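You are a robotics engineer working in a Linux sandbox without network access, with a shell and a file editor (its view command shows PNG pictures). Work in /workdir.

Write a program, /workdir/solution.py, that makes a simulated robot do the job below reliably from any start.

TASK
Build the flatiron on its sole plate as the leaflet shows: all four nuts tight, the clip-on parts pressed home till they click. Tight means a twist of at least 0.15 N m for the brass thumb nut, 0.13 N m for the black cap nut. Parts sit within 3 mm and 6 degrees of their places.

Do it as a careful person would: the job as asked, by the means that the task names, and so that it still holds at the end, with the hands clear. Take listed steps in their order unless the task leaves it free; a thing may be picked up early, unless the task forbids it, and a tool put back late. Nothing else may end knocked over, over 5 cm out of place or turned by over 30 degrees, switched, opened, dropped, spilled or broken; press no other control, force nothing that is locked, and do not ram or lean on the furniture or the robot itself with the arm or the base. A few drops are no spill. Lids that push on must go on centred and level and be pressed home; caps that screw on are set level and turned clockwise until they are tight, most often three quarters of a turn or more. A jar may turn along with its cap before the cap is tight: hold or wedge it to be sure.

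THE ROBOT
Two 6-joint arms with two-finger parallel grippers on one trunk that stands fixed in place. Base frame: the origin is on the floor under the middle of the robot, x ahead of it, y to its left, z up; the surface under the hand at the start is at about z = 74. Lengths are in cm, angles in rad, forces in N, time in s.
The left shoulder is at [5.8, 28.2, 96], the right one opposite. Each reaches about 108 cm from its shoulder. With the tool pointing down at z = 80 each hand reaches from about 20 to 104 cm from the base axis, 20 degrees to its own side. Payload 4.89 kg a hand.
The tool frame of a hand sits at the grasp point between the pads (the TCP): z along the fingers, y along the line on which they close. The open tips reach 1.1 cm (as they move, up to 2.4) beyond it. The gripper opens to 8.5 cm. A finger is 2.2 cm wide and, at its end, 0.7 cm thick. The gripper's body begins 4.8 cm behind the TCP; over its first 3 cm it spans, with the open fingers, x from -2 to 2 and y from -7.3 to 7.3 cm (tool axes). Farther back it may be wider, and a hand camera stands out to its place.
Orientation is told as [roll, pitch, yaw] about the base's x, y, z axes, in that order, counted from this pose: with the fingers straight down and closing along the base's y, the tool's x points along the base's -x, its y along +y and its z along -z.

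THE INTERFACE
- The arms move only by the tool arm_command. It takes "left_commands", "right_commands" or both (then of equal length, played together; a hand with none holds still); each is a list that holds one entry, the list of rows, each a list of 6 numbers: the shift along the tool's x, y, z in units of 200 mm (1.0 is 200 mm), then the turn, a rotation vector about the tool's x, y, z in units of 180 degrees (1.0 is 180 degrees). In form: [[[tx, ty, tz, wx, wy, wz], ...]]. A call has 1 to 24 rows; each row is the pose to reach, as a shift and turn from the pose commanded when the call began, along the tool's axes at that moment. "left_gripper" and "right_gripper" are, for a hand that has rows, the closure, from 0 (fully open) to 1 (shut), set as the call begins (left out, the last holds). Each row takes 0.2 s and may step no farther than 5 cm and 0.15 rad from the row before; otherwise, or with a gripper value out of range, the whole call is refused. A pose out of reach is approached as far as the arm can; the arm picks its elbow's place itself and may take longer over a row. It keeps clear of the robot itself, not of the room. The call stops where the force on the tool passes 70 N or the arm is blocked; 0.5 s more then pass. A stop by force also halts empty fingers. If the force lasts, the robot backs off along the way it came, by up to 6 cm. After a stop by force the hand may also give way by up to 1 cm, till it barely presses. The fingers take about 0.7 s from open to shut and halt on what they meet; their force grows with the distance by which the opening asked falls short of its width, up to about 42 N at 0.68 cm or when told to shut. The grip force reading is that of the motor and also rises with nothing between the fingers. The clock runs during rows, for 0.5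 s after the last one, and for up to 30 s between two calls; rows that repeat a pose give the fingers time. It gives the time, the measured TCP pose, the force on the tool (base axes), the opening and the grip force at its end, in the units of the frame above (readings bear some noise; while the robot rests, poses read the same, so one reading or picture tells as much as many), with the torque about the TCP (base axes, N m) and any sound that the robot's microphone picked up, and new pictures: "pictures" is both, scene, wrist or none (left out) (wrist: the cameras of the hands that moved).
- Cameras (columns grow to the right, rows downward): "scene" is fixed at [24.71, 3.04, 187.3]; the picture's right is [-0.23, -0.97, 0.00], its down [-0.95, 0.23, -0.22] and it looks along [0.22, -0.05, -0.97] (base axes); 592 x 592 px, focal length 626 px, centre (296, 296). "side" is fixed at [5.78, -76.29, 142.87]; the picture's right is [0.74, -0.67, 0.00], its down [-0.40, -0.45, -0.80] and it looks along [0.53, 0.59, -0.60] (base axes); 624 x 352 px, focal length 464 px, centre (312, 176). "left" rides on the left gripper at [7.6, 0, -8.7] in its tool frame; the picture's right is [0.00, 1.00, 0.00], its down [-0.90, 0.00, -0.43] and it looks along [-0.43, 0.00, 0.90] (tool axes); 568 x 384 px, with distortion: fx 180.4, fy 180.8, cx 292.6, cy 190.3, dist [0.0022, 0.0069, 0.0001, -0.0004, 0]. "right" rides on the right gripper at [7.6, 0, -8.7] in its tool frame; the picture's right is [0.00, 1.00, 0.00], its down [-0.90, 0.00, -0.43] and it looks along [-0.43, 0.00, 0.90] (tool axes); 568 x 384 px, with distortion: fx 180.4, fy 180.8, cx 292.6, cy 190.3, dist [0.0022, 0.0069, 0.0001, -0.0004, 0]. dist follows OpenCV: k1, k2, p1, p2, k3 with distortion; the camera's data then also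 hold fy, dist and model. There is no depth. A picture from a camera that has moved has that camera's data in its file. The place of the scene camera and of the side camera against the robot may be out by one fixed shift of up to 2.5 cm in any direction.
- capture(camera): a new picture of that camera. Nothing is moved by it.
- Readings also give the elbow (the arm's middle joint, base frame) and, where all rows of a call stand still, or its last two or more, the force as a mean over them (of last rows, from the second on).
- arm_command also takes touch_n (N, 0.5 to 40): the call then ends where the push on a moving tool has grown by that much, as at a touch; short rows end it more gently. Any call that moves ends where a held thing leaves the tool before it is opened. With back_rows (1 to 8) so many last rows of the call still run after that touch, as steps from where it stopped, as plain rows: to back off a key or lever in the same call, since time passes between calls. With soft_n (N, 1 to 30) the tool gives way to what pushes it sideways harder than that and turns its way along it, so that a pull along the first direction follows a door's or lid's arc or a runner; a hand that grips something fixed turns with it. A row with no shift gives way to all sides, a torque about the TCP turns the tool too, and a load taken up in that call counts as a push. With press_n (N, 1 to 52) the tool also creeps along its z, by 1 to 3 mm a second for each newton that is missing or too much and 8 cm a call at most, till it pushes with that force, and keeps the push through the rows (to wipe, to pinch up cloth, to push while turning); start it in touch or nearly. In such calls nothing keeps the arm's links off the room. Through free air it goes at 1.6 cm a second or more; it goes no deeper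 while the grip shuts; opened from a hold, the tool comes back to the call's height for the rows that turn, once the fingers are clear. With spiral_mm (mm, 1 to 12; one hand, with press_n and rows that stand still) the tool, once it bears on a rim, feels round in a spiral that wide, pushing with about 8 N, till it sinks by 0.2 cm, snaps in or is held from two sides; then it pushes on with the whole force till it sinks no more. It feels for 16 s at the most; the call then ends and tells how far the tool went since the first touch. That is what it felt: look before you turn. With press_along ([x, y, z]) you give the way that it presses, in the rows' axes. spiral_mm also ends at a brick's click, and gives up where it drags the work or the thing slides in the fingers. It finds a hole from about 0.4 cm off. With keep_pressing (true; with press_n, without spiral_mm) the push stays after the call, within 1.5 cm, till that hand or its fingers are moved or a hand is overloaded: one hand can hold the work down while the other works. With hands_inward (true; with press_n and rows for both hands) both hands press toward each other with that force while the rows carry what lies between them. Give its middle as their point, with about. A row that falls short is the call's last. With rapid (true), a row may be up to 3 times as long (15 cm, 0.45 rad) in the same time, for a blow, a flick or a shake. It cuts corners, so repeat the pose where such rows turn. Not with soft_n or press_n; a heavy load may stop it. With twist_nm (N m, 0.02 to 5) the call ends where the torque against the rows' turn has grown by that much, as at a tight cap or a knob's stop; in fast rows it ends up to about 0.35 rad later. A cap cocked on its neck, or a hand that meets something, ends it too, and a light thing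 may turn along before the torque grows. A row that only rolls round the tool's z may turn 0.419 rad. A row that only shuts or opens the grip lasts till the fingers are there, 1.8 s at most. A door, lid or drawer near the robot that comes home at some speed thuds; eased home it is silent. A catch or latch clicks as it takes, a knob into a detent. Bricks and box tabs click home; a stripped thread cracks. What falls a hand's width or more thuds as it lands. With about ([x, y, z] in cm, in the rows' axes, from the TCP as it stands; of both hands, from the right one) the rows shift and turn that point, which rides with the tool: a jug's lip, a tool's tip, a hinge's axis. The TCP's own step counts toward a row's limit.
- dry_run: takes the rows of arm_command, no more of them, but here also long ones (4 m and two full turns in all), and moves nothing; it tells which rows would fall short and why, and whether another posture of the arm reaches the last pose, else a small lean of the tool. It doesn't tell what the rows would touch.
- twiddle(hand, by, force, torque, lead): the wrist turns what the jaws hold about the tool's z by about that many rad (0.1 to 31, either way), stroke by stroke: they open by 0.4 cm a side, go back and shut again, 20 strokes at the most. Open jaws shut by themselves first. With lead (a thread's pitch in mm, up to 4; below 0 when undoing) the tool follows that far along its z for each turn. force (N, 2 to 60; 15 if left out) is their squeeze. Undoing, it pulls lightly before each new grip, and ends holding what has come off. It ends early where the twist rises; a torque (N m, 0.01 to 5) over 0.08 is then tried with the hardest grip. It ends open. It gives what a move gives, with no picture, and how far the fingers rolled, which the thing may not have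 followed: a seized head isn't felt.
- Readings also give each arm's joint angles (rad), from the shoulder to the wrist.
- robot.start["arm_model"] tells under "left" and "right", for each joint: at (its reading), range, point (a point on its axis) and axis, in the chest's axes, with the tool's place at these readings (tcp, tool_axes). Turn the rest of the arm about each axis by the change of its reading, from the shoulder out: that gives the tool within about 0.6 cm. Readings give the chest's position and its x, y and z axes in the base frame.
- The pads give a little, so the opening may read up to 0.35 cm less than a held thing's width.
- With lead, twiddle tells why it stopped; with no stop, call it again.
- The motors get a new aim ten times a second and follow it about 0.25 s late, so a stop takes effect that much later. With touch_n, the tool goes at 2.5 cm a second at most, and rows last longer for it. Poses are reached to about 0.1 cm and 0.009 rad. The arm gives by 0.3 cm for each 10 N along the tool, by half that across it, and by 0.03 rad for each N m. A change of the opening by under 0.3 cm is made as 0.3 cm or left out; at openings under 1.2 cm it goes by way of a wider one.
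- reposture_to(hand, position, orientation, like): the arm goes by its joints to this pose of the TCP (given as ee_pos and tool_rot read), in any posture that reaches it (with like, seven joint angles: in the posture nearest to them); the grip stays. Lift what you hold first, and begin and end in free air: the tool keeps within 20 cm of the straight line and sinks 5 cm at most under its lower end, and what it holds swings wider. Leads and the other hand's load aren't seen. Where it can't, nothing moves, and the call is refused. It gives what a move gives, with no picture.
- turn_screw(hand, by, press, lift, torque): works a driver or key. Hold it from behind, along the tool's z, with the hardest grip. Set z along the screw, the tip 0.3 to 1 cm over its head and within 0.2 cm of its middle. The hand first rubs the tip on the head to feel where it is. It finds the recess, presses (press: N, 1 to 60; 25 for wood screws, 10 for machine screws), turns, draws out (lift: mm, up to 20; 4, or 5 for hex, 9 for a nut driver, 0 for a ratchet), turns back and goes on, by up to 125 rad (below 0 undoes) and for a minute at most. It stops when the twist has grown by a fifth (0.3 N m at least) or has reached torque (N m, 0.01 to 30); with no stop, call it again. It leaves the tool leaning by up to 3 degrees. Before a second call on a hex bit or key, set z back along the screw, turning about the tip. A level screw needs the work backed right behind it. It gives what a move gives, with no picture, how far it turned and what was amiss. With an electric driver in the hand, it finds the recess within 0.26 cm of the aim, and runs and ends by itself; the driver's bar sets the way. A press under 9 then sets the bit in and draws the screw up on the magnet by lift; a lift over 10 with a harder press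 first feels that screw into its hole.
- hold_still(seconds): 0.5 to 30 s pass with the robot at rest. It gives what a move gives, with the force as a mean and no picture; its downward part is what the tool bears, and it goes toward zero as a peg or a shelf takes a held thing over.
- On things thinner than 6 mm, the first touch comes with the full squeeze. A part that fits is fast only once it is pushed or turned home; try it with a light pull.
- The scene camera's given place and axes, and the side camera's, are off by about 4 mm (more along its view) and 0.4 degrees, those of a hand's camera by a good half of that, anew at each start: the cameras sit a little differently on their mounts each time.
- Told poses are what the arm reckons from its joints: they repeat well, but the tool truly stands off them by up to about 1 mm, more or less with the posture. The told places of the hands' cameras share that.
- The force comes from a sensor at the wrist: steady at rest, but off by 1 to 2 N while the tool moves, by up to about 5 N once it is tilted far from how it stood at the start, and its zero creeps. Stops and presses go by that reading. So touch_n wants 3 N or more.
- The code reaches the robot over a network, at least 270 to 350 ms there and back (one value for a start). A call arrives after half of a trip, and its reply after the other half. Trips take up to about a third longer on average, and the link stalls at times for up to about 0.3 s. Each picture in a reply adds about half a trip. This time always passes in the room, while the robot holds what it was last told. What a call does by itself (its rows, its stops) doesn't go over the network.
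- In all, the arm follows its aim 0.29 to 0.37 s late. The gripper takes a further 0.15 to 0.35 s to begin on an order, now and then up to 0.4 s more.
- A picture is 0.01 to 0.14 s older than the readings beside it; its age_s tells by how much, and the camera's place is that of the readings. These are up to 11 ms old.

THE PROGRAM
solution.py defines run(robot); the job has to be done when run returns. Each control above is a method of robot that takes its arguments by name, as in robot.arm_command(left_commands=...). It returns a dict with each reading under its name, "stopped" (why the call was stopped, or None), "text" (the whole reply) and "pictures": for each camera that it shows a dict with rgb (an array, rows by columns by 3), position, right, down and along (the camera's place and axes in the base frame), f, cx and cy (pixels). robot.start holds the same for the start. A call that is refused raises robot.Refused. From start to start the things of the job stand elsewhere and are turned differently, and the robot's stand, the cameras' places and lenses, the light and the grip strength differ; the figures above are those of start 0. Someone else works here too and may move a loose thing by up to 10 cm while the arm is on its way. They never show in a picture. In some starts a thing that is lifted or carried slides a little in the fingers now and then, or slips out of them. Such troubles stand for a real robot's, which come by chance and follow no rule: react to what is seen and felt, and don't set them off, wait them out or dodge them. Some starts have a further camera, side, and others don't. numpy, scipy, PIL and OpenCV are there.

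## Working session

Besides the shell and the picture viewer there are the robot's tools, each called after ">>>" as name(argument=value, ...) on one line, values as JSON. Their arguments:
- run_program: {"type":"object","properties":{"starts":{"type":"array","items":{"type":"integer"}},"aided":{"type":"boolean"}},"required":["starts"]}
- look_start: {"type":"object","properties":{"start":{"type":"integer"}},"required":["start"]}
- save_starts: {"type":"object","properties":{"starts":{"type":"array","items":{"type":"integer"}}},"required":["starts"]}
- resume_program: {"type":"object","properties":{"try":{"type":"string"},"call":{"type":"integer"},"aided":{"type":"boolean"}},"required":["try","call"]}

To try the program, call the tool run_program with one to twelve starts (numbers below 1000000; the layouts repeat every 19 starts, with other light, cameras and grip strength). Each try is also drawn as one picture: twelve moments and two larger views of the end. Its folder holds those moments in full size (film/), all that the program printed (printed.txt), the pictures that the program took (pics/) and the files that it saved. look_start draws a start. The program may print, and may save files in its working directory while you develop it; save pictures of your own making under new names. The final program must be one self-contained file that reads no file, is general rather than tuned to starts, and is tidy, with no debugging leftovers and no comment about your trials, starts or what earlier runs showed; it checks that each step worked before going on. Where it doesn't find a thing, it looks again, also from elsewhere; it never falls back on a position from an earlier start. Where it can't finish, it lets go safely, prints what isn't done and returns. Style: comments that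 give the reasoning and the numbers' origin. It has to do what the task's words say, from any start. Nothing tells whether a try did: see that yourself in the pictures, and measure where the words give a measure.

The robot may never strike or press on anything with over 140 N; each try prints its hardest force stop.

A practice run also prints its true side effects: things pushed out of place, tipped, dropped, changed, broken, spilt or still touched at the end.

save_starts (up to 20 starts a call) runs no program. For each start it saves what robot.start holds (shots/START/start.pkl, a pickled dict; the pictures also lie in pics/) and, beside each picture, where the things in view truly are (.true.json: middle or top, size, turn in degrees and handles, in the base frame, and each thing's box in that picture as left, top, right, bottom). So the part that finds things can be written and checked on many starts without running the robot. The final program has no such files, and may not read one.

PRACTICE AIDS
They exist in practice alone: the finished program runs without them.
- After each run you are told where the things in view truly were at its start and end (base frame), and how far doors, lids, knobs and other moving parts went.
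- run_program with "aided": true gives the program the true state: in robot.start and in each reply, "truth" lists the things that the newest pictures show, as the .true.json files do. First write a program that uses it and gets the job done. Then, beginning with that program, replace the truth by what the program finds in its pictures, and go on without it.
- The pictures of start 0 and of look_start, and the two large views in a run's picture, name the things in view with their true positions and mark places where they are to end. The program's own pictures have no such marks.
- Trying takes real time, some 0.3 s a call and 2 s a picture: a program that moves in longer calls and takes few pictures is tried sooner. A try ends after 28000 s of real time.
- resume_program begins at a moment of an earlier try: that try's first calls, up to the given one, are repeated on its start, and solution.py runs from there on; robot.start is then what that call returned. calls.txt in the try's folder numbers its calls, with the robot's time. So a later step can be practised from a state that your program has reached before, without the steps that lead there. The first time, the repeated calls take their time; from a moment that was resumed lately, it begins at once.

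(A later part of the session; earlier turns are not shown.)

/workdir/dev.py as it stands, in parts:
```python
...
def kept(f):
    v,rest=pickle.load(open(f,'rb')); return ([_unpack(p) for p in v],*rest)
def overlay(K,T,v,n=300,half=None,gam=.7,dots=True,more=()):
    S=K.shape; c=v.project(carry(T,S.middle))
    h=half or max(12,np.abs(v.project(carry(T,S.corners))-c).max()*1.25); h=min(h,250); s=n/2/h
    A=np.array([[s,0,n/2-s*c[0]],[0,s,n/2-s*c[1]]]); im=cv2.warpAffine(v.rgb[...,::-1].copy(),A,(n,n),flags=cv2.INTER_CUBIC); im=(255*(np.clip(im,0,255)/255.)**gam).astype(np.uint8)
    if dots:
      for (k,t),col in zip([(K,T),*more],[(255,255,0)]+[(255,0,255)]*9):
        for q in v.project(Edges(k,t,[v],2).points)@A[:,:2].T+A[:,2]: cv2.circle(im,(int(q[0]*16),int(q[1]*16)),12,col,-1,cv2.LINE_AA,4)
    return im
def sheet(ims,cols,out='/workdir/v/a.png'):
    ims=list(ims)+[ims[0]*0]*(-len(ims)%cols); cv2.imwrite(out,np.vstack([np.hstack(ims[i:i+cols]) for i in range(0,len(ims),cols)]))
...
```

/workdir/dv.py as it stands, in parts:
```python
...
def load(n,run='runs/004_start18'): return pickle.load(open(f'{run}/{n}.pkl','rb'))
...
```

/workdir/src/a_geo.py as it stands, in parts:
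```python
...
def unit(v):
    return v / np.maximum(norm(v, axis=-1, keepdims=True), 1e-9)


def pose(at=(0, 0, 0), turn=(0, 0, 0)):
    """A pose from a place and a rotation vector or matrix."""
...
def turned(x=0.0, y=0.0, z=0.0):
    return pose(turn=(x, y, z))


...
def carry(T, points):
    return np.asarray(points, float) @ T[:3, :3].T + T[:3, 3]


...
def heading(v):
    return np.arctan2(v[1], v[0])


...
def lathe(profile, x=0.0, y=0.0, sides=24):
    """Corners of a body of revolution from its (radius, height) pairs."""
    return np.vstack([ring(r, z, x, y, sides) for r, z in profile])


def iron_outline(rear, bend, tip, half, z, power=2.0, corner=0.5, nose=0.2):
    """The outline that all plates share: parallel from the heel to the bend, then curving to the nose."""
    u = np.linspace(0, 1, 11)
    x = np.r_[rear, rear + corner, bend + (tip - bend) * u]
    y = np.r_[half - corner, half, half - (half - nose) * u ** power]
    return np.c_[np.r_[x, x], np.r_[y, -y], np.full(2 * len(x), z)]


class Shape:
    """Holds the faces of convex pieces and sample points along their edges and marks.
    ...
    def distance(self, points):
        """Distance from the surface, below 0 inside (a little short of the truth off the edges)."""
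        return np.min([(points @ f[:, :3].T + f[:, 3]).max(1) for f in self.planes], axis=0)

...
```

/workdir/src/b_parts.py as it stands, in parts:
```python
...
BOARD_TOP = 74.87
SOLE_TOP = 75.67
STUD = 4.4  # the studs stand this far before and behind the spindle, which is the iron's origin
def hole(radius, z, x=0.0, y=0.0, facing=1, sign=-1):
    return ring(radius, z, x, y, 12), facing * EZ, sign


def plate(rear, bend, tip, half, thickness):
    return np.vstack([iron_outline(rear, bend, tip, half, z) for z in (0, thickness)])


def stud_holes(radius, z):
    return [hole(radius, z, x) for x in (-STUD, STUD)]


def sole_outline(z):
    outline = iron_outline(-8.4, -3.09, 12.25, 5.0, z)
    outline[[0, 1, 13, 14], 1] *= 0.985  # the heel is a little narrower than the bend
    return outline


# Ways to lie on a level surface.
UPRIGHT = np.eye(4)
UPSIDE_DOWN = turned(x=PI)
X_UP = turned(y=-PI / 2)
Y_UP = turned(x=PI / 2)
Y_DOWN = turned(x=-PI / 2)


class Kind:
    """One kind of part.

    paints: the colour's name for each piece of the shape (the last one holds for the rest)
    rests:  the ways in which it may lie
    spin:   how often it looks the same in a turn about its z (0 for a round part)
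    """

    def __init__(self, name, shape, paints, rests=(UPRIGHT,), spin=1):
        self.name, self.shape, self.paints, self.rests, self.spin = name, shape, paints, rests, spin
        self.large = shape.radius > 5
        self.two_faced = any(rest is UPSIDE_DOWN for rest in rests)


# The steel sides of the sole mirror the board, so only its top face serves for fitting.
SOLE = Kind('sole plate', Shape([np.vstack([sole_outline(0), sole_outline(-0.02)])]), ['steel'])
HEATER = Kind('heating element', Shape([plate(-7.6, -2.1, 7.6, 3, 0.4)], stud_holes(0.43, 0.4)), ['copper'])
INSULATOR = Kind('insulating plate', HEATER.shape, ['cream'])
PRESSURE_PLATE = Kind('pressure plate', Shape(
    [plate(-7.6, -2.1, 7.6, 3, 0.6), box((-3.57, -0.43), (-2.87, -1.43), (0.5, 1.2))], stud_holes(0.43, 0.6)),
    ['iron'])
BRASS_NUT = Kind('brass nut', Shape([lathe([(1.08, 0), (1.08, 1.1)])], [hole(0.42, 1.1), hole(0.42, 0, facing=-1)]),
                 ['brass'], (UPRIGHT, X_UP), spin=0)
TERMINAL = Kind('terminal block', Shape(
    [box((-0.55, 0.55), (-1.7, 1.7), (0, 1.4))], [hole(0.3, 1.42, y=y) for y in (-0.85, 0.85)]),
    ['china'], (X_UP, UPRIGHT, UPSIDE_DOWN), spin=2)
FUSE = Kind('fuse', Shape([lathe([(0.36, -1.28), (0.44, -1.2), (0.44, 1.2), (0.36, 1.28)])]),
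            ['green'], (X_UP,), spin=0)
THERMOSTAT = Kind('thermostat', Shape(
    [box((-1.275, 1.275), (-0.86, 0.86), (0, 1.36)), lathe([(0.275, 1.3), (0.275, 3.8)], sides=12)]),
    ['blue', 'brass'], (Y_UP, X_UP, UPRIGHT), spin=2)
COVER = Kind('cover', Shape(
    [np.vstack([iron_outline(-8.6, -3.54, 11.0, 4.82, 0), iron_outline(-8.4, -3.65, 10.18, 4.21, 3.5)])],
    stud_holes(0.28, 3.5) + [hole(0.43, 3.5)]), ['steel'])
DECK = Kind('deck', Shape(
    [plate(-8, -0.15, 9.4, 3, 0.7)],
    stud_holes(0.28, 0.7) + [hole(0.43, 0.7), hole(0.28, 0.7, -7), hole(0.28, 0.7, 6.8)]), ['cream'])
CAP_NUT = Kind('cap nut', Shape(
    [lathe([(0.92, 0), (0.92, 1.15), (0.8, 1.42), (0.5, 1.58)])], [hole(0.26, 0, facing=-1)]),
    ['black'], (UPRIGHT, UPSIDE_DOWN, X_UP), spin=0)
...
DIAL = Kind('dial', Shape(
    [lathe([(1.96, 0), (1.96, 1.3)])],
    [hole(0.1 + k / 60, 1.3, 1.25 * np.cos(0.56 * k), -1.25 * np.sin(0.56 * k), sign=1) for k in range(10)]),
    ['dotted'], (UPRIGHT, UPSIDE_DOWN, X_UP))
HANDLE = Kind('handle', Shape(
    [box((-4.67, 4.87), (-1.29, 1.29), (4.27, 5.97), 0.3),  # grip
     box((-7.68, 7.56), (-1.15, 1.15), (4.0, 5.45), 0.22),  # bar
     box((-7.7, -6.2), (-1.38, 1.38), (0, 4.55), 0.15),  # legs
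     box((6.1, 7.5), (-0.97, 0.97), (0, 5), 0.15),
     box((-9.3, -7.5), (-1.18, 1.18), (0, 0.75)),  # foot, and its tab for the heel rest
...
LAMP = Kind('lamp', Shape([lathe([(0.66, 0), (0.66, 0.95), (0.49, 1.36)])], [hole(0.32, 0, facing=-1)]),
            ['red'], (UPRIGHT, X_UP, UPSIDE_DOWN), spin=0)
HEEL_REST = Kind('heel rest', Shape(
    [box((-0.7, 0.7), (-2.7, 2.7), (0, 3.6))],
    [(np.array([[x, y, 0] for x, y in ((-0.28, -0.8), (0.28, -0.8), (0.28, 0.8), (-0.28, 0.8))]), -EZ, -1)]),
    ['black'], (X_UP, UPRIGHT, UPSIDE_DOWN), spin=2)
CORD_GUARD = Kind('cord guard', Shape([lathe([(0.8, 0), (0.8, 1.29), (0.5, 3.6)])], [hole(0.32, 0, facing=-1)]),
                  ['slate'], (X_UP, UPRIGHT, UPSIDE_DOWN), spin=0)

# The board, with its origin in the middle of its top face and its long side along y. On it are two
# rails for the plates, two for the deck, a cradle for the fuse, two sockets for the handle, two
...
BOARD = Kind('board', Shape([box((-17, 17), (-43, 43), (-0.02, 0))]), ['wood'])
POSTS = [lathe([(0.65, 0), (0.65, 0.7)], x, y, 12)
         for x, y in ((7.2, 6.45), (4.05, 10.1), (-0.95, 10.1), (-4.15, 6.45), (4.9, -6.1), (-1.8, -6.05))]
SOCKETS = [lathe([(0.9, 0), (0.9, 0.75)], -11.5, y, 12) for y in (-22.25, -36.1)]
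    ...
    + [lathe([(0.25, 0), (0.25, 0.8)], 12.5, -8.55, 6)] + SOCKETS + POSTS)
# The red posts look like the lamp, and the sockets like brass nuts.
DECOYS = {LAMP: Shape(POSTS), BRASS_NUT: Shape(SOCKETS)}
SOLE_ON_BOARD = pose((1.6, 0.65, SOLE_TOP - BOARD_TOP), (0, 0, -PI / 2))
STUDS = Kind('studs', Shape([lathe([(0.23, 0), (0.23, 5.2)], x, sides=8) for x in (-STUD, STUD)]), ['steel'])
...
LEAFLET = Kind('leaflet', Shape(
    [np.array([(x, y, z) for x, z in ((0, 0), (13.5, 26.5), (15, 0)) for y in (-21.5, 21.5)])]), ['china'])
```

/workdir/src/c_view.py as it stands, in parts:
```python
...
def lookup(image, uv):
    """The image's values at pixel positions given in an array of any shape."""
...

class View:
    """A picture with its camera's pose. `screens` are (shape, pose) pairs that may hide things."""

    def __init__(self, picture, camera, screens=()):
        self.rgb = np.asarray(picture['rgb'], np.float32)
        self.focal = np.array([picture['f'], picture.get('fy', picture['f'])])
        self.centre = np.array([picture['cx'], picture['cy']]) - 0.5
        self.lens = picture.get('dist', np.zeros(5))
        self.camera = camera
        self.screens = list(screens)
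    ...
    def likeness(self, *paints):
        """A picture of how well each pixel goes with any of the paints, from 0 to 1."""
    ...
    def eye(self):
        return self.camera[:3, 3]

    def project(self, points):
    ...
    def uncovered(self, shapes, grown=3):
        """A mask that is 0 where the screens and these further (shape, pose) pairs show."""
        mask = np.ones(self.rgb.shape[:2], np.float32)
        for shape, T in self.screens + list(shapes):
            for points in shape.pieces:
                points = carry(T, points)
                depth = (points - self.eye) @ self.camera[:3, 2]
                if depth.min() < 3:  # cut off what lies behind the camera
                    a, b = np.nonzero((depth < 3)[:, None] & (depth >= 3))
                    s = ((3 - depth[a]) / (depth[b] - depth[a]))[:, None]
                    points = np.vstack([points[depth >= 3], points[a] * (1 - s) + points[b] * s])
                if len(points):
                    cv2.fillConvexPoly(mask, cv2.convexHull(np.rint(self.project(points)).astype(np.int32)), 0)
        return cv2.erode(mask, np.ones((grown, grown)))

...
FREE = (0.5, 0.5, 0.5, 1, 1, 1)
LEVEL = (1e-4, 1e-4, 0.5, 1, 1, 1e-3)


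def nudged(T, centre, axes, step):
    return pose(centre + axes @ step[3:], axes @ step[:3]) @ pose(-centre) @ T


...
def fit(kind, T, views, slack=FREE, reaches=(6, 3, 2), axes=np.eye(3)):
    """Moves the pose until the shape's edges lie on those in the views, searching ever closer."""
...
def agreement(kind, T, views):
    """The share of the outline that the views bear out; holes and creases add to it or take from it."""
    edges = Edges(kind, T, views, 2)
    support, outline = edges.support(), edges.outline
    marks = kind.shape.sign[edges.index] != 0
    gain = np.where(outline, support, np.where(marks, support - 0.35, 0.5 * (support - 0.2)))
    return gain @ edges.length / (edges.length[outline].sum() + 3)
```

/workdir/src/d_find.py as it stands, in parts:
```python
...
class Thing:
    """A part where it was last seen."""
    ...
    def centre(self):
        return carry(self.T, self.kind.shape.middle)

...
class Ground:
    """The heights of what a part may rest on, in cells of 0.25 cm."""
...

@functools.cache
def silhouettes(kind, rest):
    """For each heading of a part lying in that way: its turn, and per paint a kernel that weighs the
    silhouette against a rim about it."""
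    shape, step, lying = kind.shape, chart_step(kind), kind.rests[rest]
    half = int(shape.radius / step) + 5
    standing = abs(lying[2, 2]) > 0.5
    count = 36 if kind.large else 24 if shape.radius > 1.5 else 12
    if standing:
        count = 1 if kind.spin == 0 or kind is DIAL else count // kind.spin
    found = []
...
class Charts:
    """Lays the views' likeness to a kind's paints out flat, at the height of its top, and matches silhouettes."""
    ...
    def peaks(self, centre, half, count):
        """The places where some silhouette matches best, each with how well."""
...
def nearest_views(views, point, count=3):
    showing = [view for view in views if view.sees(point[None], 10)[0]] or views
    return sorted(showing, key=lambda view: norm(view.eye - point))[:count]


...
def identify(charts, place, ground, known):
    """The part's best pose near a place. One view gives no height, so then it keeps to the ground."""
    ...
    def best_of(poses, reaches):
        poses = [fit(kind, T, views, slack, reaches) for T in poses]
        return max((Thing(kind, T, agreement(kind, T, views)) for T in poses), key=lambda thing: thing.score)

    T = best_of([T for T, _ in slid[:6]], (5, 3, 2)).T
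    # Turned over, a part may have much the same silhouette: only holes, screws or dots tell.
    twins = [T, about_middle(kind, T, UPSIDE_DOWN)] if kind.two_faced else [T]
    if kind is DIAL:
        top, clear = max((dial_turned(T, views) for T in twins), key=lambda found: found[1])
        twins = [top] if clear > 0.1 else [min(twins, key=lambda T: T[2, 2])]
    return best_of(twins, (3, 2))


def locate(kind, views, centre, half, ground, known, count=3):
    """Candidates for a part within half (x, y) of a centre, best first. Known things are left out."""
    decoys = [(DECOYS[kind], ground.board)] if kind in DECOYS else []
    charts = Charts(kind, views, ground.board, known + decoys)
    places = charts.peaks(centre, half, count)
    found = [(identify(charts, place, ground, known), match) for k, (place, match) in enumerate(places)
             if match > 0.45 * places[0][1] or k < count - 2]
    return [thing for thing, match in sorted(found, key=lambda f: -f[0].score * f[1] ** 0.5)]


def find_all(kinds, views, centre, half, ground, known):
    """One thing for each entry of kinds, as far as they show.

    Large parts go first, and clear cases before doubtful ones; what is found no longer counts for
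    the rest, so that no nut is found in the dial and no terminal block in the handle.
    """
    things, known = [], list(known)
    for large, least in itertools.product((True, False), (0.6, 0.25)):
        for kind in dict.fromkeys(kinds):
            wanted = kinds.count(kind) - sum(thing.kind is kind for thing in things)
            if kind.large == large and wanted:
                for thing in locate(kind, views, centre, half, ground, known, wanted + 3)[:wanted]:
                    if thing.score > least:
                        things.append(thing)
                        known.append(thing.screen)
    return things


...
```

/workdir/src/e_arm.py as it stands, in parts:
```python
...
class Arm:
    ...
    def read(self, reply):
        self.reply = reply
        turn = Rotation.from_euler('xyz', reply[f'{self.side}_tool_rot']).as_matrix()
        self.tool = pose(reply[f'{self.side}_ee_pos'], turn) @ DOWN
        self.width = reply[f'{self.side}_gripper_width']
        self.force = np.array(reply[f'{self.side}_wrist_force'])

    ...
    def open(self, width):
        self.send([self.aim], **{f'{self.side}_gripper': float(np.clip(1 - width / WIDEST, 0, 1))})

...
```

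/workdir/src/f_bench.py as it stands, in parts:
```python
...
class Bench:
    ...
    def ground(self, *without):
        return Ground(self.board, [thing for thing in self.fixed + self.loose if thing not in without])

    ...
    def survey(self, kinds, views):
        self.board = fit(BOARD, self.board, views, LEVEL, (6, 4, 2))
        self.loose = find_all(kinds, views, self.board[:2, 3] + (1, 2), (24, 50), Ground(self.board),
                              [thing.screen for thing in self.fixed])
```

```bash
cd /workdir && python - <<'E'
import re
s=open('src/b_parts.py').read()
a=s.index('def sole_outline'); b=s.index('# Ways to lie')
s=s[:a]+s[b:]
s=s.replace("Shape([np.vstack([sole_outline(0), sole_outline(-0.02)])])","Shape([plate(-8.7, -4.0, 11.3, 5.0, -0.02)])")
s=s.replace("SOLE_TOP = 75.67","SOLE_TOP = 75.57").replace("pose((1.6, 0.65, SOLE_TOP","pose((1.45, 0.85, SOLE_TOP")
open('src/b_parts.py','w').write(s)
E
cat > t15.py <<'E'
from dev import *
ALL=[HEATER,INSULATOR,PRESSURE_PLATE,BRASS_NUT,BRASS_NUT,TERMINAL,FUSE,THERMOSTAT,COVER,DECK,CAP_NUT,CAP_NUT,DIAL,HANDLE,LAMP,HEEL_REST,CORD_GUARD]
KN={'heating element':HEATER,'insulating plate':INSULATOR,'pressure plate':PRESSURE_PLATE,'brass thumb nut':BRASS_NUT,'terminal block':TERMINAL,'thermal fuse':FUSE,'thermostat':THERMOSTAT,'steel cover':COVER,'handle deck':DECK,'black cap nut':CAP_NUT,'heat dial':DIAL,'iron handle':HANDLE,'heel rest':HEEL_REST,'cord guard':CORD_GUARD}
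if __name__=='__main__':
  ims=[]
  for f in sorted(glob.glob('runs/013_*/k*survey.pkl')):
    views,B,I,L,truth=kept(f); t=time.time()
    B=fit(BOARD,B,views,LEVEL,(6,4,2)); I=fit(SOLE,B@SOLE_ON_BOARD,views,LEVEL,(4,3,2))
    known=[(SOLE.shape,I),(STUDS.shape,I),(LEAFLET.shape,L)]
    th=find_all(ALL,views,B[:2,3]+(1,2),(24,50),Ground(B),known)
    print(f,round(time.time()-t),'s', 'board',B[:2,3],'leaflet',(inv(B)@L)[:2,3],round(heading(L[:,0]),2))
    for k in dict.fromkeys(ALL):
        got=[x for x in th if x.kind is k]
        if len(got)<ALL.count(k): print('  missing',k.name)
        for x in got:
            d=min([norm(np.array(e['centre'] if 'centre' in e else e['middle'])[:2]-x.centre[:2]) for e in truth if KN.get(e['name']) is k] or [-1])
            if d>1 or d<0 or x.score<.4: print('  ',k.name,round(x.score,2),'off',round(d,1),x.centre); ims.append(overlay(k,x.T,nearest_views(views,x.centre)[0],160))
  sheet(ims,8)
E
python t15.py
```

```text
runs/013_start23/k0075_survey.pkl 13 s board [ 65.975 -13.476] leaflet [22.135 -1.434] 0.0
   lamp 0.73 off -1 [63.362  3.702 75.583]
runs/013_start24/k0089_survey.pkl 14 s board [60.96  -3.465] leaflet [24.14   1.949] 0.12
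   lamp 0.72 off -1 [53.907  3.106 75.452]
runs/013_start27/k0089_survey.pkl 12 s board [60.964 -8.467] leaflet [22.119 12.05 ] -0.06
   terminal block 0.57 off 3.5 [44.994 -3.193 75.338]
   lamp 0.74 off -1 [ 54.676 -23.864  75.466]
runs/013_start30/k0075_survey.pkl 13 s board [50.923  1.539] leaflet [23.862 -2.099] 0.06
   lamp 0.78 off -1 [44.184  0.533 75.504]
  missing cord guard
runs/013_start36/k0075_survey.pkl 14 s board [66.021 -3.512] leaflet [25.184 10.427] -0.06
   cover 0.4 off 0.0 [ 84.851 -38.592  76.401]
   lamp 0.74 off -1 [80.298  2.616 75.58 ]
```

```bash
cd /workdir && cat > t16.py <<'E'
from t15 import *
ims=[]
for f,name in (('runs/013_start27/k0089_survey.pkl','terminal block'),('runs/013_start30/k0075_survey.pkl','cord guard')):
    views,B,I,L,truth=kept(f)
    e=[e for e in truth if e['name']==name][0]; print(e)
    c=np.array(e.get('centre',e.get('middle')))
    for v in nearest_views(views,c,3):
        u=v.project(c[None])[0].astype(int); im=np.pad(v.rgb[...,::-1],((60,60),(60,60),(0,0)))[u[1]:u[1]+120,u[0]:u[0]+120].astype(np.uint8)
        ims.append(cv2.resize(im,(360,360),interpolation=cv2.INTER_CUBIC))
    K=KN[name]; known=[(SOLE.shape,I),(STUDS.shape,I),(LEAFLET.shape,L)]
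    ch=Charts(K,views,B,known); pk=ch.peaks(B[:2,3]+(1,2),(24,50),8)
    for p,m in pk: print(p,m,identify(ch,p,Ground(B),known).score)
sheet(ims,3)
E
python t16.py
```

```text
{'name': 'terminal block', 'centre': [41.8, -4.6, 74.5], 'size': [1.1, 3.4, 1.4], 'yaw': 180.0, 'tilt': 90, 'foot_top_z': [74.0, 75.1]}
[45.085 -3.078] 0.4935381 0.5706484098424072
[41.885 -4.478] 0.36334157 0.5206923245159569
[45.085 -5.678] 0.27900705 0.547129540958918
[41.285  1.722] 0.27054602 0.2859130055228943
[41.285  4.322] 0.24810378 0.34362499798596086
[ 53.085 -39.278] 0.22826724 0.5931247303560704
[60.085 15.522] 0.22695217 0.32787193324676006
[41.285 -0.878] 0.21983458 0.2482452436715254
{'name': 'cord guard', 'centre': [69.1, 20.2, 75.2], 'size': [1.6, 1.6, 3.6], 'yaw': 43.0, 'tilt': 115, 'foot_top_z': [73.5, 76.9]}
[29.434  5.327] 0.3845014 0.37483178834275543
[ 29.834 -29.473] 0.3652199 0.14882623052571717
[ 29.834 -12.873] 0.33924797 0.08604509229593843
[29.434 12.327] 0.31886888 0.14706869314513202
[29.434 14.927] 0.29748213 0.19293130283563995
[58.834 16.327] 0.2880395 0.43276123819713835
[29.434 31.527] 0.28321835 0.13737697254344494
[59.634 27.127] 0.28176245 0.46244348345977937
```

View /workdir/v/a.png

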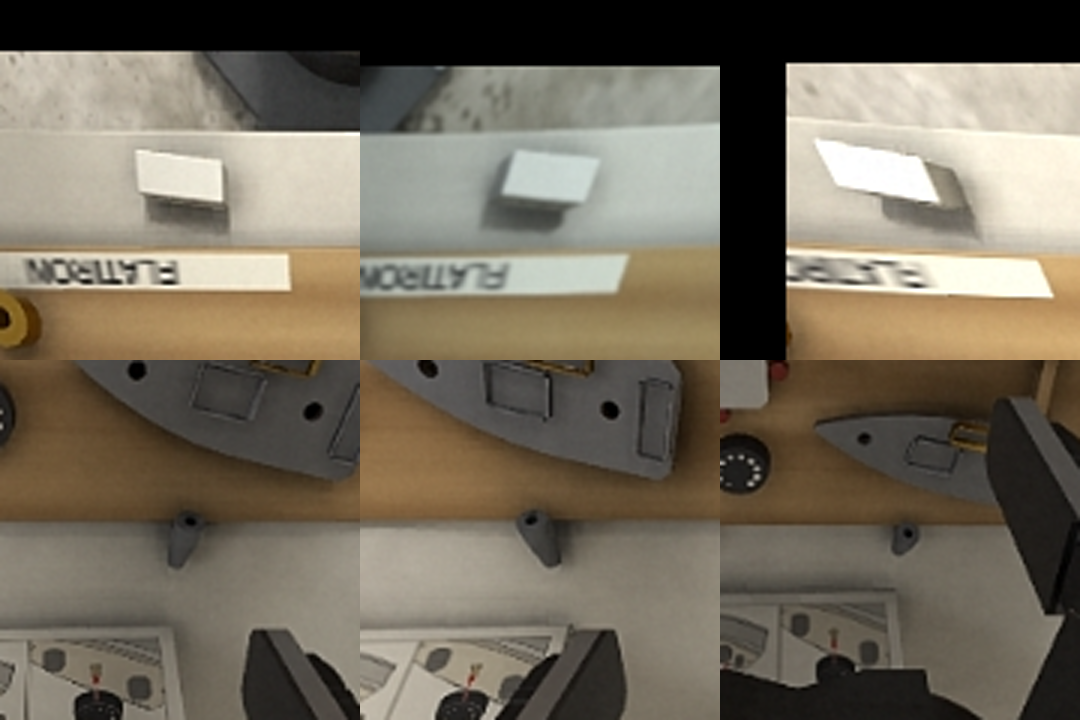

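```bash
cd /workdir
cat > t17.py <<'E'
from dev import *
# top-down mosaic of the near edge, in the board frame, to measure label and table edge
ims=[]
for f in sorted(glob.glob('runs/013_*/k*survey.pkl')):
    views,B,I,L,truth=kept(f); B=fit(BOARD,B,views,LEVEL,(6,4,2))
    for z,xs in ((0,np.arange(-13,-17.5,-.05)),(-.87,np.arange(-19,-23,-.05))):
        g=np.stack(np.meshgrid(xs,np.arange(15,-15,-.05),z,indexing='ij'),-1)[:,:,0]; P=carry(B,g)
        v=min(views,key=lambda v:norm(v.eye-P.mean((0,1)))); im=lookup(v.rgb,v.project(P))
        if z==0:
            m=lookup(v.likeness('china'),v.project(P))>.3; r=np.flatnonzero(m.mean(1)>.15); c=np.flatnonzero(m.mean(0)>.1); print('label',xs[r[[0,-1]]],15-.05*c[[0,-1]])
        else:
            p=im.mean((1,2)); print('edge',xs[np.abs(np.diff(p)).argmax()])
        ims.append(im[...,::-1].astype(np.uint8))
cv2.imwrite('v/a.png',np.vstack(ims))
E
python t17.py
python - <<'E'
import json,glob
for k in range(19):
    fs=glob.glob(f'/workdir/shots/{k}/pics/*scene*.true.json') or glob.glob(f'/workdir/shots/{k}/**/*.true.json',recursive=True)
    d=json.load(open(fs[0])); d=d if isinstance(d,list) else d.get('things',d)
    print(k,'; '.join(f"{e['name'].split()[-1] if 'nut' not in e['name'] else e['name'].split()[0]} {e.get('tilt')}" for e in d if e.get('tilt',0)>2))
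E
```

```text
label [-15.55 -17.45] [ 7.85 -8.05]
edge -20.950000000000028
label [-15.5  -17.45] [ 7.5  -7.95]
edge -20.900000000000027
label [-15.45 -17.45] [  7.8 -13.1]
edge -20.900000000000027
label [-15.5  -17.15] [ 7.85 -8.  ]
edge -20.950000000000028
label [-15.55 -17.2 ] [ 7.9 -7.9]
edge -21.00000000000003
0 plate 11; block 90; thermostat 90; handle 90; rest 100; guard 97
1 block 90; thermostat 90; handle 90; rest 90; guard 97
2 plate 9; brass 90; block 90; thermostat 90; handle 90; rest 90; guard 97
3 block 90; thermostat 90; dial 27; handle 105; rest 90; guard 97
4 plate 14; block 90; thermostat 90; handle 67; rest 90; guard 97
5 block 90; thermostat 90; dial 26; handle 90; rest 90; guard 97
6 block 90; thermostat 90; dial 26; handle 90; rest 90; guard 97
7 brass 26; block 90; thermostat 90; dial 27; handle 90; rest 90; guard 97
8 plate 8; brass 35; block 90; thermostat 81; handle 90; rest 90; guard 97
9 plate 7; brass 90; block 90; thermostat 90; handle 90; rest 90; guard 97
10 plate 13; block 90; thermostat 90; handle 90; rest 90; guard 97
11 plate 4; brass 90; block 90; thermostat 90; black 34; rest 90; guard 115
12 block 90; thermostat 90; dial 20; handle 90; rest 90; guard 97
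13 plate 7; block 90; thermostat 90; handle 90; rest 90; guard 97
14 plate 8; brass 28; block 90; thermostat 90; handle 94; rest 90; guard 97
15 plate 7; block 90; thermostat 90; handle 90; rest 109; guard 97
16 plate 7; block 90; thermostat 90; dial 28; handle 90; rest 90; guard 97
17 plate 6; cover 7; block 90; thermostat 90; rest 90; guard 97
18 block 90; thermostat 82; black 180; rest 90; guard 97
```

```bash
cd /workdir && python - <<'E'
s=open('src/b_parts.py').read()
a=s.index('# Ways to lie'); b=s.index('# The board, with its origin')
new='''# Ways to lie on a level surface.
UPRIGHT = np.eye(4)
UPSIDE_DOWN = turned(x=PI)
X_UP = turned(y=-PI / 2)
Y_UP = turned(x=PI / 2)
Y_DOWN = turned(x=-PI / 2)


class Grip:
    """Two opposite faces to pinch: the point midway, the axis across them and their distance.

    tips is the height of the finger tips on the part while it is fitted from above, chosen to clear
    what is round its seat; a grip without it serves only to turn the part over or set it aside.
    """

    def __init__(self, middle, across, width, tips=None):
        self.middle, self.across, self.width, self.tips = np.array(middle, float), across, width, tips


class Kind:
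    """One kind of part.

    paints: the colour's name for each piece of the shape (the last one holds for the rest)
    rests:  the ways in which it may lie
    spin:   how often it looks the same in a turn about its z (0 for a round part)
    """

    def __init__(self, name, shape, paints, grips=(), rests=(UPRIGHT,), spin=1):
        self.name, self.shape, self.paints, self.grips, self.rests, self.spin = name, shape, paints, grips, rests, spin
        self.large = shape.radius > 5
        self.two_faced = any(rest is UPSIDE_DOWN for rest in rests)
        self.twins = [turned(z=a) for a in np.linspace(0, 2 * PI, spin or 12, endpoint=False)]


# The steel sides of the sole mirror the board, so only its top face serves for fitting.
SOLE = Kind('sole plate', Shape([plate(-8.7, -4.0, 11.3, 5.0, -0.02)]), ['steel'])
# The plates are held where their sides are still parallel, just behind their centre of gravity.
HEATER = Kind(
    'heating element', Shape([plate(-7.6, -2.1, 7.6, 3, 0.4)], stud_holes(0.43, 0.4)), ['copper'],
    [Grip((x, 0, 0.2), EY, 6, -0.15) for x in (-2.4, -4.5)])
INSULATOR = Kind('insulating plate', HEATER.shape, ['cream'], HEATER.grips)
PRESSURE_PLATE = Kind(
    'pressure plate',
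    Shape([plate(-7.6, -2.1, 7.6, 3, 0.6), box((-3.57, -0.43), (-2.87, -1.43), (0.5, 1.2))], stud_holes(0.43, 0.6)),
    ['iron'], [Grip((x, 0, 0.3), EY, 6, 0.13) for x in (-2.4, -4.5)])
# The pockets on the pressure plate have walls of 0.6 cm, so the fingers stay above that.
BRASS_NUT = Kind(
    'brass nut', Shape([lathe([(1.08, 0), (1.08, 1.1)])], [hole(0.42, 1.1), hole(0.42, 0, facing=-1)]), ['brass'],
    [Grip((0, 0, 0.55), EY, 2.16, 0.35)], (UPRIGHT, X_UP), spin=0)
TERMINAL = Kind(
    'terminal block',
    Shape([box((-0.55, 0.55), (-1.7, 1.7), (0, 1.4))], [hole(0.3, 1.42, y=y) for y in (-0.85, 0.85)]), ['china'],
    [Grip((0, 0, 0.7), EY, 3.4, 0.72), Grip((0, 0, 0.7), EX, 1.1)], (X_UP, UPRIGHT, UPSIDE_DOWN), spin=2)
# The fuse lies along its x, about its origin.
FUSE = Kind(
    'fuse', Shape([carry(X_UP, lathe([(0.36, -1.28), (0.44, -1.2), (0.44, 1.2), (0.36, 1.28)]))]), ['green'],
    [Grip((0, 0, 0), EY, 0.88, -0.2)], spin=2)
THERMOSTAT = Kind(
    'thermostat',
    Shape([box((-1.275, 1.275), (-0.86, 0.86), (0, 1.36)), lathe([(0.275, 1.3), (0.275, 3.8)], sides=12)]),
    ['blue', 'brass'], [Grip((0, 0, 0.68), EX, 2.55, 0.72), Grip((0, 0, 0.68), EY, 1.72)], (Y_UP, X_UP, UPRIGHT),
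    spin=2)
# Only ahead of its middle and near its top is the cover narrow enough for the gripper.
COVER = Kind(
    'cover',
    Shape([np.vstack([iron_outline(-8.6, -3.54, 11.0, 4.82, 0), iron_outline(-8.4, -3.65, 10.18, 4.21, 3.5)])],
          stud_holes(0.28, 3.5) + [hole(0.43, 3.5)]), ['steel'], [Grip((2, 0, 2.9), EY, 7.95, 2.3)])
DECK = Kind(
    'deck',
    Shape([plate(-8, -0.15, 9.4, 3, 0.7)],
          stud_holes(0.28, 0.7) + [hole(0.43, 0.7), hole(0.28, 0.7, -7), hole(0.28, 0.7, 6.8)]), ['cream'],
    [Grip((x, 0, 0.35), EY, 6, 0.13) for x in (-1.0, -3.0)])
CAP_NUT = Kind(
    'cap nut', Shape([lathe([(0.92, 0), (0.92, 1.15), (0.8, 1.42), (0.5, 1.58)])], [hole(0.26, 0, facing=-1)]),
    ['black'], [Grip((0, 0, 0.65), EY, 1.84, 0.3)], (UPRIGHT, UPSIDE_DOWN, X_UP), spin=0)
# Ten white dots grow clockwise from the dial's x axis; the leaflet has the smallest toward the nose.
DIAL = Kind(
    'dial',
    Shape([lathe([(1.96, 0), (1.96, 1.3)])],
          [hole(0.1 + k / 60, 1.3, 1.25 * np.cos(0.56 * k), -1.25 * np.sin(0.56 * k), sign=1) for k in range(10)]),
    ['dotted'], [Grip((0, 0, 0.65), turned(z=k * PI / 6)[:3, 1], 3.92, 0.3) for k in range(6)],
    (UPRIGHT, UPSIDE_DOWN, X_UP))
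HANDLE = Kind(
    'handle',
    Shape([box((-4.67, 4.87), (-1.29, 1.29), (4.27, 5.97), 0.3),  # grip
           box((-7.68, 7.56), (-1.15, 1.15), (4.0, 5.45), 0.22),  # bar
           box((-7.7, -6.2), (-1.38, 1.38), (0, 4.55), 0.15),  # legs
           box((6.1, 7.5), (-0.97, 0.97), (0, 5), 0.15),
           box((-9.3, -7.5), (-1.18, 1.18), (0, 0.75)),  # foot, and its tab for the heel rest
           box((-8.81, -8.33), (-0.65, 0.65), (0.5, 1.96))]
          + [lathe([(0.29, 5), (0.29, 6.15)], x, sides=12) for x in (-6.6, 6.5)]  # pegs above and below
          + [lathe([(0.29, -0.6), (0.29, 0.5)], x, sides=12) for x in (-7, 6.8)], creases=False),
    ['orange', 'cream'],
    [Grip((x, 0, 5.1), EY, 2.58, 4.1) for x in (-0.9, 1.4)] + [Grip((x, 0, 4.98), EZ, 1.97) for x in (-3.4, 3.6)],
    (Y_UP, Y_DOWN, UPRIGHT))
LAMP = Kind(
    'lamp', Shape([lathe([(0.66, 0), (0.66, 0.95), (0.49, 1.36)])], [hole(0.32, 0, facing=-1)]), ['red'],
    [Grip((0, 0, 0.6), EY, 1.32, 0.22)], (UPRIGHT, X_UP, UPSIDE_DOWN), spin=0)
HEEL_REST = Kind(
    'heel rest',
    Shape([box((-0.7, 0.7), (-2.7, 2.7), (0, 3.6))],
          [(np.array([[x, y, 0] for x, y in ((-0.28, -0.8), (0.28, -0.8), (0.28, 0.8), (-0.28, 0.8))]), -EZ, -1)]),
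    ['black'], [Grip((0, 0, 1.8), EY, 5.4, 1.0), Grip((0, 0, 1.8), EX, 1.4)], (X_UP, UPRIGHT, UPSIDE_DOWN), spin=2)
# The cord guard lies on its cone, which is 0.13 rad steep.
CORD_GUARD = Kind(
    'cord guard', Shape([lathe([(0.8, 0), (0.8, 1.29), (0.5, 3.6)])], [hole(0.32, 0, facing=-1)]), ['slate'],
    [Grip((0, 0, 0.85), EY, 1.6, 0.25)], (turned(y=-PI / 2 - 0.13), UPRIGHT, UPSIDE_DOWN), spin=0)

'''
s=s[:a]+new+s[b:]
s=s.replace('''# The red posts look like the lamp, and the sockets like brass nuts.
DECOYS = {LAMP: Shape(POSTS), BRASS_NUT: Shape(SOCKETS)}
''','''# The red posts look like the lamp, the sockets like brass nuts, and the white label like the terminal block.
DECOYS = {LAMP: Shape(POSTS), BRASS_NUT: Shape(SOCKETS), TERMINAL: Shape([box((-17, -15.5), (-8, 8), (0, 0.05))])}
# The table ends 4 cm short of the board; its edge and the floor beyond are left out of a first search.
BEYOND = Shape([box((-60, -20.6), (-70, 70), (-0.9, -0.85))])
''')
open('src/b_parts.py','w').write(s)

s=open('src/d_find.py').read()
s=s.replace('''def locate(kind, views, centre, half, ground, known, count=3):
    """Candidates for a part within half (x, y) of a centre, best first. Known things are left out."""
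    decoys = [(DECOYS[kind], ground.board)] if kind in DECOYS else []
    charts = Charts(kind, views, ground.board, known + decoys)
''','''def trued(thing, views):
    """The thing laid exactly level, unless the views tell of a tilt. A round part gets its x as far up as it goes."""
    kind, T = thing.kind, thing.T
    if kind.spin == 0:
        T = T @ turned(z=heading(T[2]))
    if kind is FUSE:
        T = T @ turned(x=np.arctan2(-T[2, 1], T[2, 2]))
    up = max((T[:3, :3] @ (rest @ twin)[2, :3] for rest in kind.rests for twin in kind.twins), key=lambda v: v[2])
    level = nudged(T, thing.centre, np.eye(3), np.r_[unit(np.cross(up, EZ)) * np.arccos(min(up[2], 1)), 0, 0, 0])
    level = fit(kind, level, views, FLAT, (3, 2))
    score = agreement(kind, level, views)
    return Thing(kind, level, score) if up[2] > 0.96 and score > 0.92 * thing.score else Thing(kind, T, thing.score)


def locate(kind, views, centre, half, ground, known, count=3, wary=True):
    """Candidates for a part within half (x, y) of a centre, best first. Known things are left out."""
    decoys = [(shape, ground.board) for shape in (BEYOND, DECOYS.get(kind)) if shape and wary]
    charts = Charts(kind, views, ground.board, known + decoys)
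''')
s=s.replace("    return best_of(twins, (3, 2))\n","    return trued(best_of(twins, (3, 2)), views)\n")
s=s.replace("for large, least in itertools.product((True, False), (0.6, 0.25)):","for large, least in itertools.product((True, False), (0.6, 0.35, 0.25)):")
s=s.replace("ground, known, wanted + 3)[:wanted]","ground, known, wanted + 3, least > 0.3)[:wanted]")
open('src/d_find.py','w').write(s)
s=open('src/c_view.py').read()
s=s.replace("LEVEL = (1e-4, 1e-4, 0.5, 1, 1, 1e-3)\n","FLAT = (1e-4, 1e-4, 0.5, 1, 1, 0.2)\nLEVEL = (1e-4, 1e-4, 0.5, 1, 1, 1e-3)\n")
open('src/c_view.py','w').write(s)
E
sed -i "s/if d>1 or d<0 or x.score<.4: print('  ',k.name,round(x.score,2),'off',round(d,1),x.centre)/if d>1 or x.score<.4 or abs(abs(x.T[2,:3]).max()-1)>1e-3: print('  ',k.name,round(x.score,2),'off',round(d,1),x.centre,'tilt',round(np.degrees(np.arccos(x.T[2,2]))),[e['tilt'] for e in truth if KN.get(e['name']) is k and 'tilt' in e])/" t15.py; python t15.py
```

```text
runs/013_start23/k0075_survey.pkl 13 s board [ 65.975 -13.476] leaflet [22.135 -1.434] 0.0
   pressure plate 0.67 off 0.1 [79.342 12.272 76.485] tilt 13 [14]
   terminal block 0.82 off 0.0 [ 50.192 -39.583  75.324] tilt 95 [90]
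   handle 0.63 off 0.0 [ 60.822 -37.003  77.22 ] tilt 67 [67]
   heel rest 0.7 off 0.1 [ 78.061 -33.885  75.464] tilt 76 [90]
   cord guard 0.64 off 0.0 [55.397 -5.825 75.573] tilt 97 [97]
runs/013_start24/k0089_survey.pkl 14 s board [60.96  -3.465] leaflet [24.14   1.949] 0.12
   terminal block 0.56 off 0.0 [ 43.216 -24.91   75.044] tilt 91 [90]
   dial 1.04 off 0.1 [43.661  5.765 75.373] tilt 28 [26]
   cord guard 0.69 off 0.1 [75.044  4.502 75.538] tilt 97 [97]
runs/013_start27/k0089_survey.pkl 13 s board [60.964 -8.467] leaflet [22.119 12.05 ] -0.06
   pressure plate 0.77 off 0.0 [74.633 30.495 76.026] tilt 8 [8]
   brass nut 1.08 off 0.0 [43.183 19.823 75.052] tilt 35 [35, 0]
   terminal block 0.52 off 0.2 [41.557 -4.639 74.428] tilt 100 [90]
   thermostat 0.75 off 0.1 [ 43.86  -23.769  75.115] tilt 81 [81]
   cord guard 0.76 off 0.0 [69.535 15.425 75.625] tilt 97 [97]
runs/013_start30/k0075_survey.pkl 13 s board [50.923  1.539] leaflet [23.862 -2.099] 0.06
   pressure plate 0.86 off 0.1 [60.639 21.3   75.986] tilt 4 [4]
   brass nut 0.85 off 0.1 [32.594 -1.433 74.919] tilt 94 [90, 0]
   cap nut 0.82 off 0.1 [68.999  4.942 75.094] tilt 31 [34, 0]
  missing cord guard
runs/013_start36/k0075_survey.pkl 14 s board [66.021 -3.512] leaflet [25.184 10.427] -0.06
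   pressure plate 0.73 off 0.0 [75.534 26.697 76.024] tilt 7 [6]
   cover 0.4 off 0.0 [ 84.851 -38.592  76.401] tilt 6 [7]
   cap nut 0.72 off 0.1 [71.003 36.795 75.367] tilt 173 [0, 0]
   lamp 0.74 off -1 [80.298  2.616 75.58 ] tilt 12 []
   cord guard 0.58 off 0.1 [ 58.618 -25.357  75.689] tilt 97 [97]
```

```bash
cd /workdir && cat > t16.py <<'E'
from t15 import *
views,B,I,L,truth=kept('runs/013_start30/k0075_survey.pkl'); B=fit(BOARD,B,views,LEVEL,(6,4,2))
known=[(SOLE.shape,I),(STUDS.shape,I),(LEAFLET.shape,L)]
th=find_all([k for k in ALL if k is not CORD_GUARD],views,B[:2,3]+(1,2),(24,50),Ground(B),known); known+=[t.screen for t in th]
K=CORD_GUARD
ch=Charts(K,views,B,known+[(BEYOND,B)]); pk=ch.peaks(B[:2,3]+(1,2),(24,50),8)
for p,m in pk: print(p,m,identify(ch,p,Ground(B),known).score)
t=identify(ch,np.array([69.1,20.2]),Ground(B),known); print(t.score,t.centre,np.degrees(np.arccos(t.T[2,2])))
print(ch.peaks(np.array([69.1,20.2]),(1,1),1))
ims=[]
for v,im,fr in zip(views,ch.images,ch.free):
    if v in nearest_views(views,t.centre,2): ims+=[v.rgb[...,::-1].astype(np.uint8),np.dstack([np.clip(im[0]*fr*300+60,0,255)]*3).astype(np.uint8)]
sheet(ims,2)
E
python t16.py
```

```text
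[ 30.523 -12.861] 0.4101659 0.1304456570172118
[30.523 14.939] 0.3009622 0.13944671685047794
[30.523  5.339] 0.26382282 0.14245688789094846
[ 30.723 -29.461] 0.1883869 0.1777922589669529
[29.923 -3.861] 0.15171169 0.18381215128003386
[30.723 31.339] 0.15133153 0.0900128466924643
[68.723 19.939] 0.14600372 0.8287491305345619
[43.323 53.539] 0.110934965 0.21941451902332446
0.8268608874983261 [69.082 20.16  75.157] 115.68661157311976
[(array([68.7, 20. ]), np.float32(0.14523004))]
```

View /workdir/v/a.png

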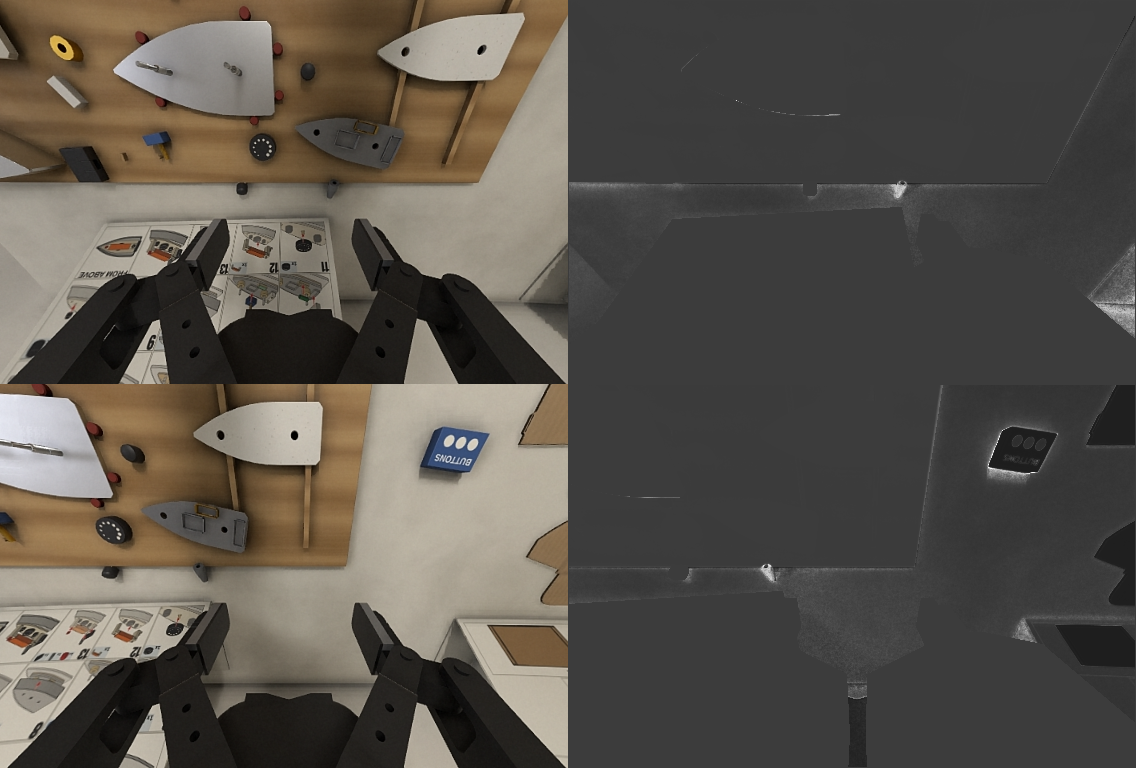

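```bash
cd /workdir && python - <<'E'
s=open('src/c_view.py').read()
s=s.replace('''class View:
''','''@functools.cache
def straightened(size, focal, centre, lens):
    """For each pixel, where a camera without distortion would show it."""
    K = np.array([[focal[0], 0, centre[0]], [0, focal[1], centre[1]], [0, 0, 1]])
    pixels = np.indices(size, np.float32)[::-1].reshape(2, -1).T
    return cv2.undistortPoints(pixels[:, None], K, np.array(lens), P=K).reshape(*size, 2)


class View:
''')
s=s.replace('''                points = carry(T, points)
                depth = (points - self.eye) @ self.camera[:3, 2]
                if depth.min() < 3:''','''                points = carry(inv(self.camera) @ T, points)
                depth = points[:, 2]
                if depth.min() < 3:''')
s=s.replace('''                    cv2.fillConvexPoly(mask, cv2.convexHull(np.rint(self.project(points)).astype(np.int32)), 0)
        return cv2.erode(mask, np.ones((grown, grown)))''','''                    pixels = points[:, :2] / points[:, 2:] * self.focal + self.centre
                    cv2.fillConvexPoly(mask, cv2.convexHull(np.rint(pixels).astype(np.int32)), 0)
        mask = lookup(mask, straightened(mask.shape, *map(tuple, (self.focal, self.centre, self.lens))))
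        return cv2.erode(mask, np.ones((grown, grown)))''')
open('src/c_view.py','w').write(s)
E
python t16.py
```

```text
[68.723 19.939] 0.14671549 0.8287491305345619
[43.323 53.539] 0.110934965 0.21941451902332446
[35.123  0.339] 0.10048783 0.30147782466452683
[54.323 53.539] 0.10004656 0.2883343857127656
[51.323 51.339] 0.09705309 0.16120198473491737
[ 67.923 -33.061] 0.08234979 0.21096594419842074
[54.523 50.939] 0.07976337 0.13157792763893186
[40.723 52.939] 0.07827188 0.19297024768428056
0.8268608874983261 [69.082 20.16  75.157] 115.68661157311976
[(array([68.7, 20. ]), np.float32(0.14587525))]
```

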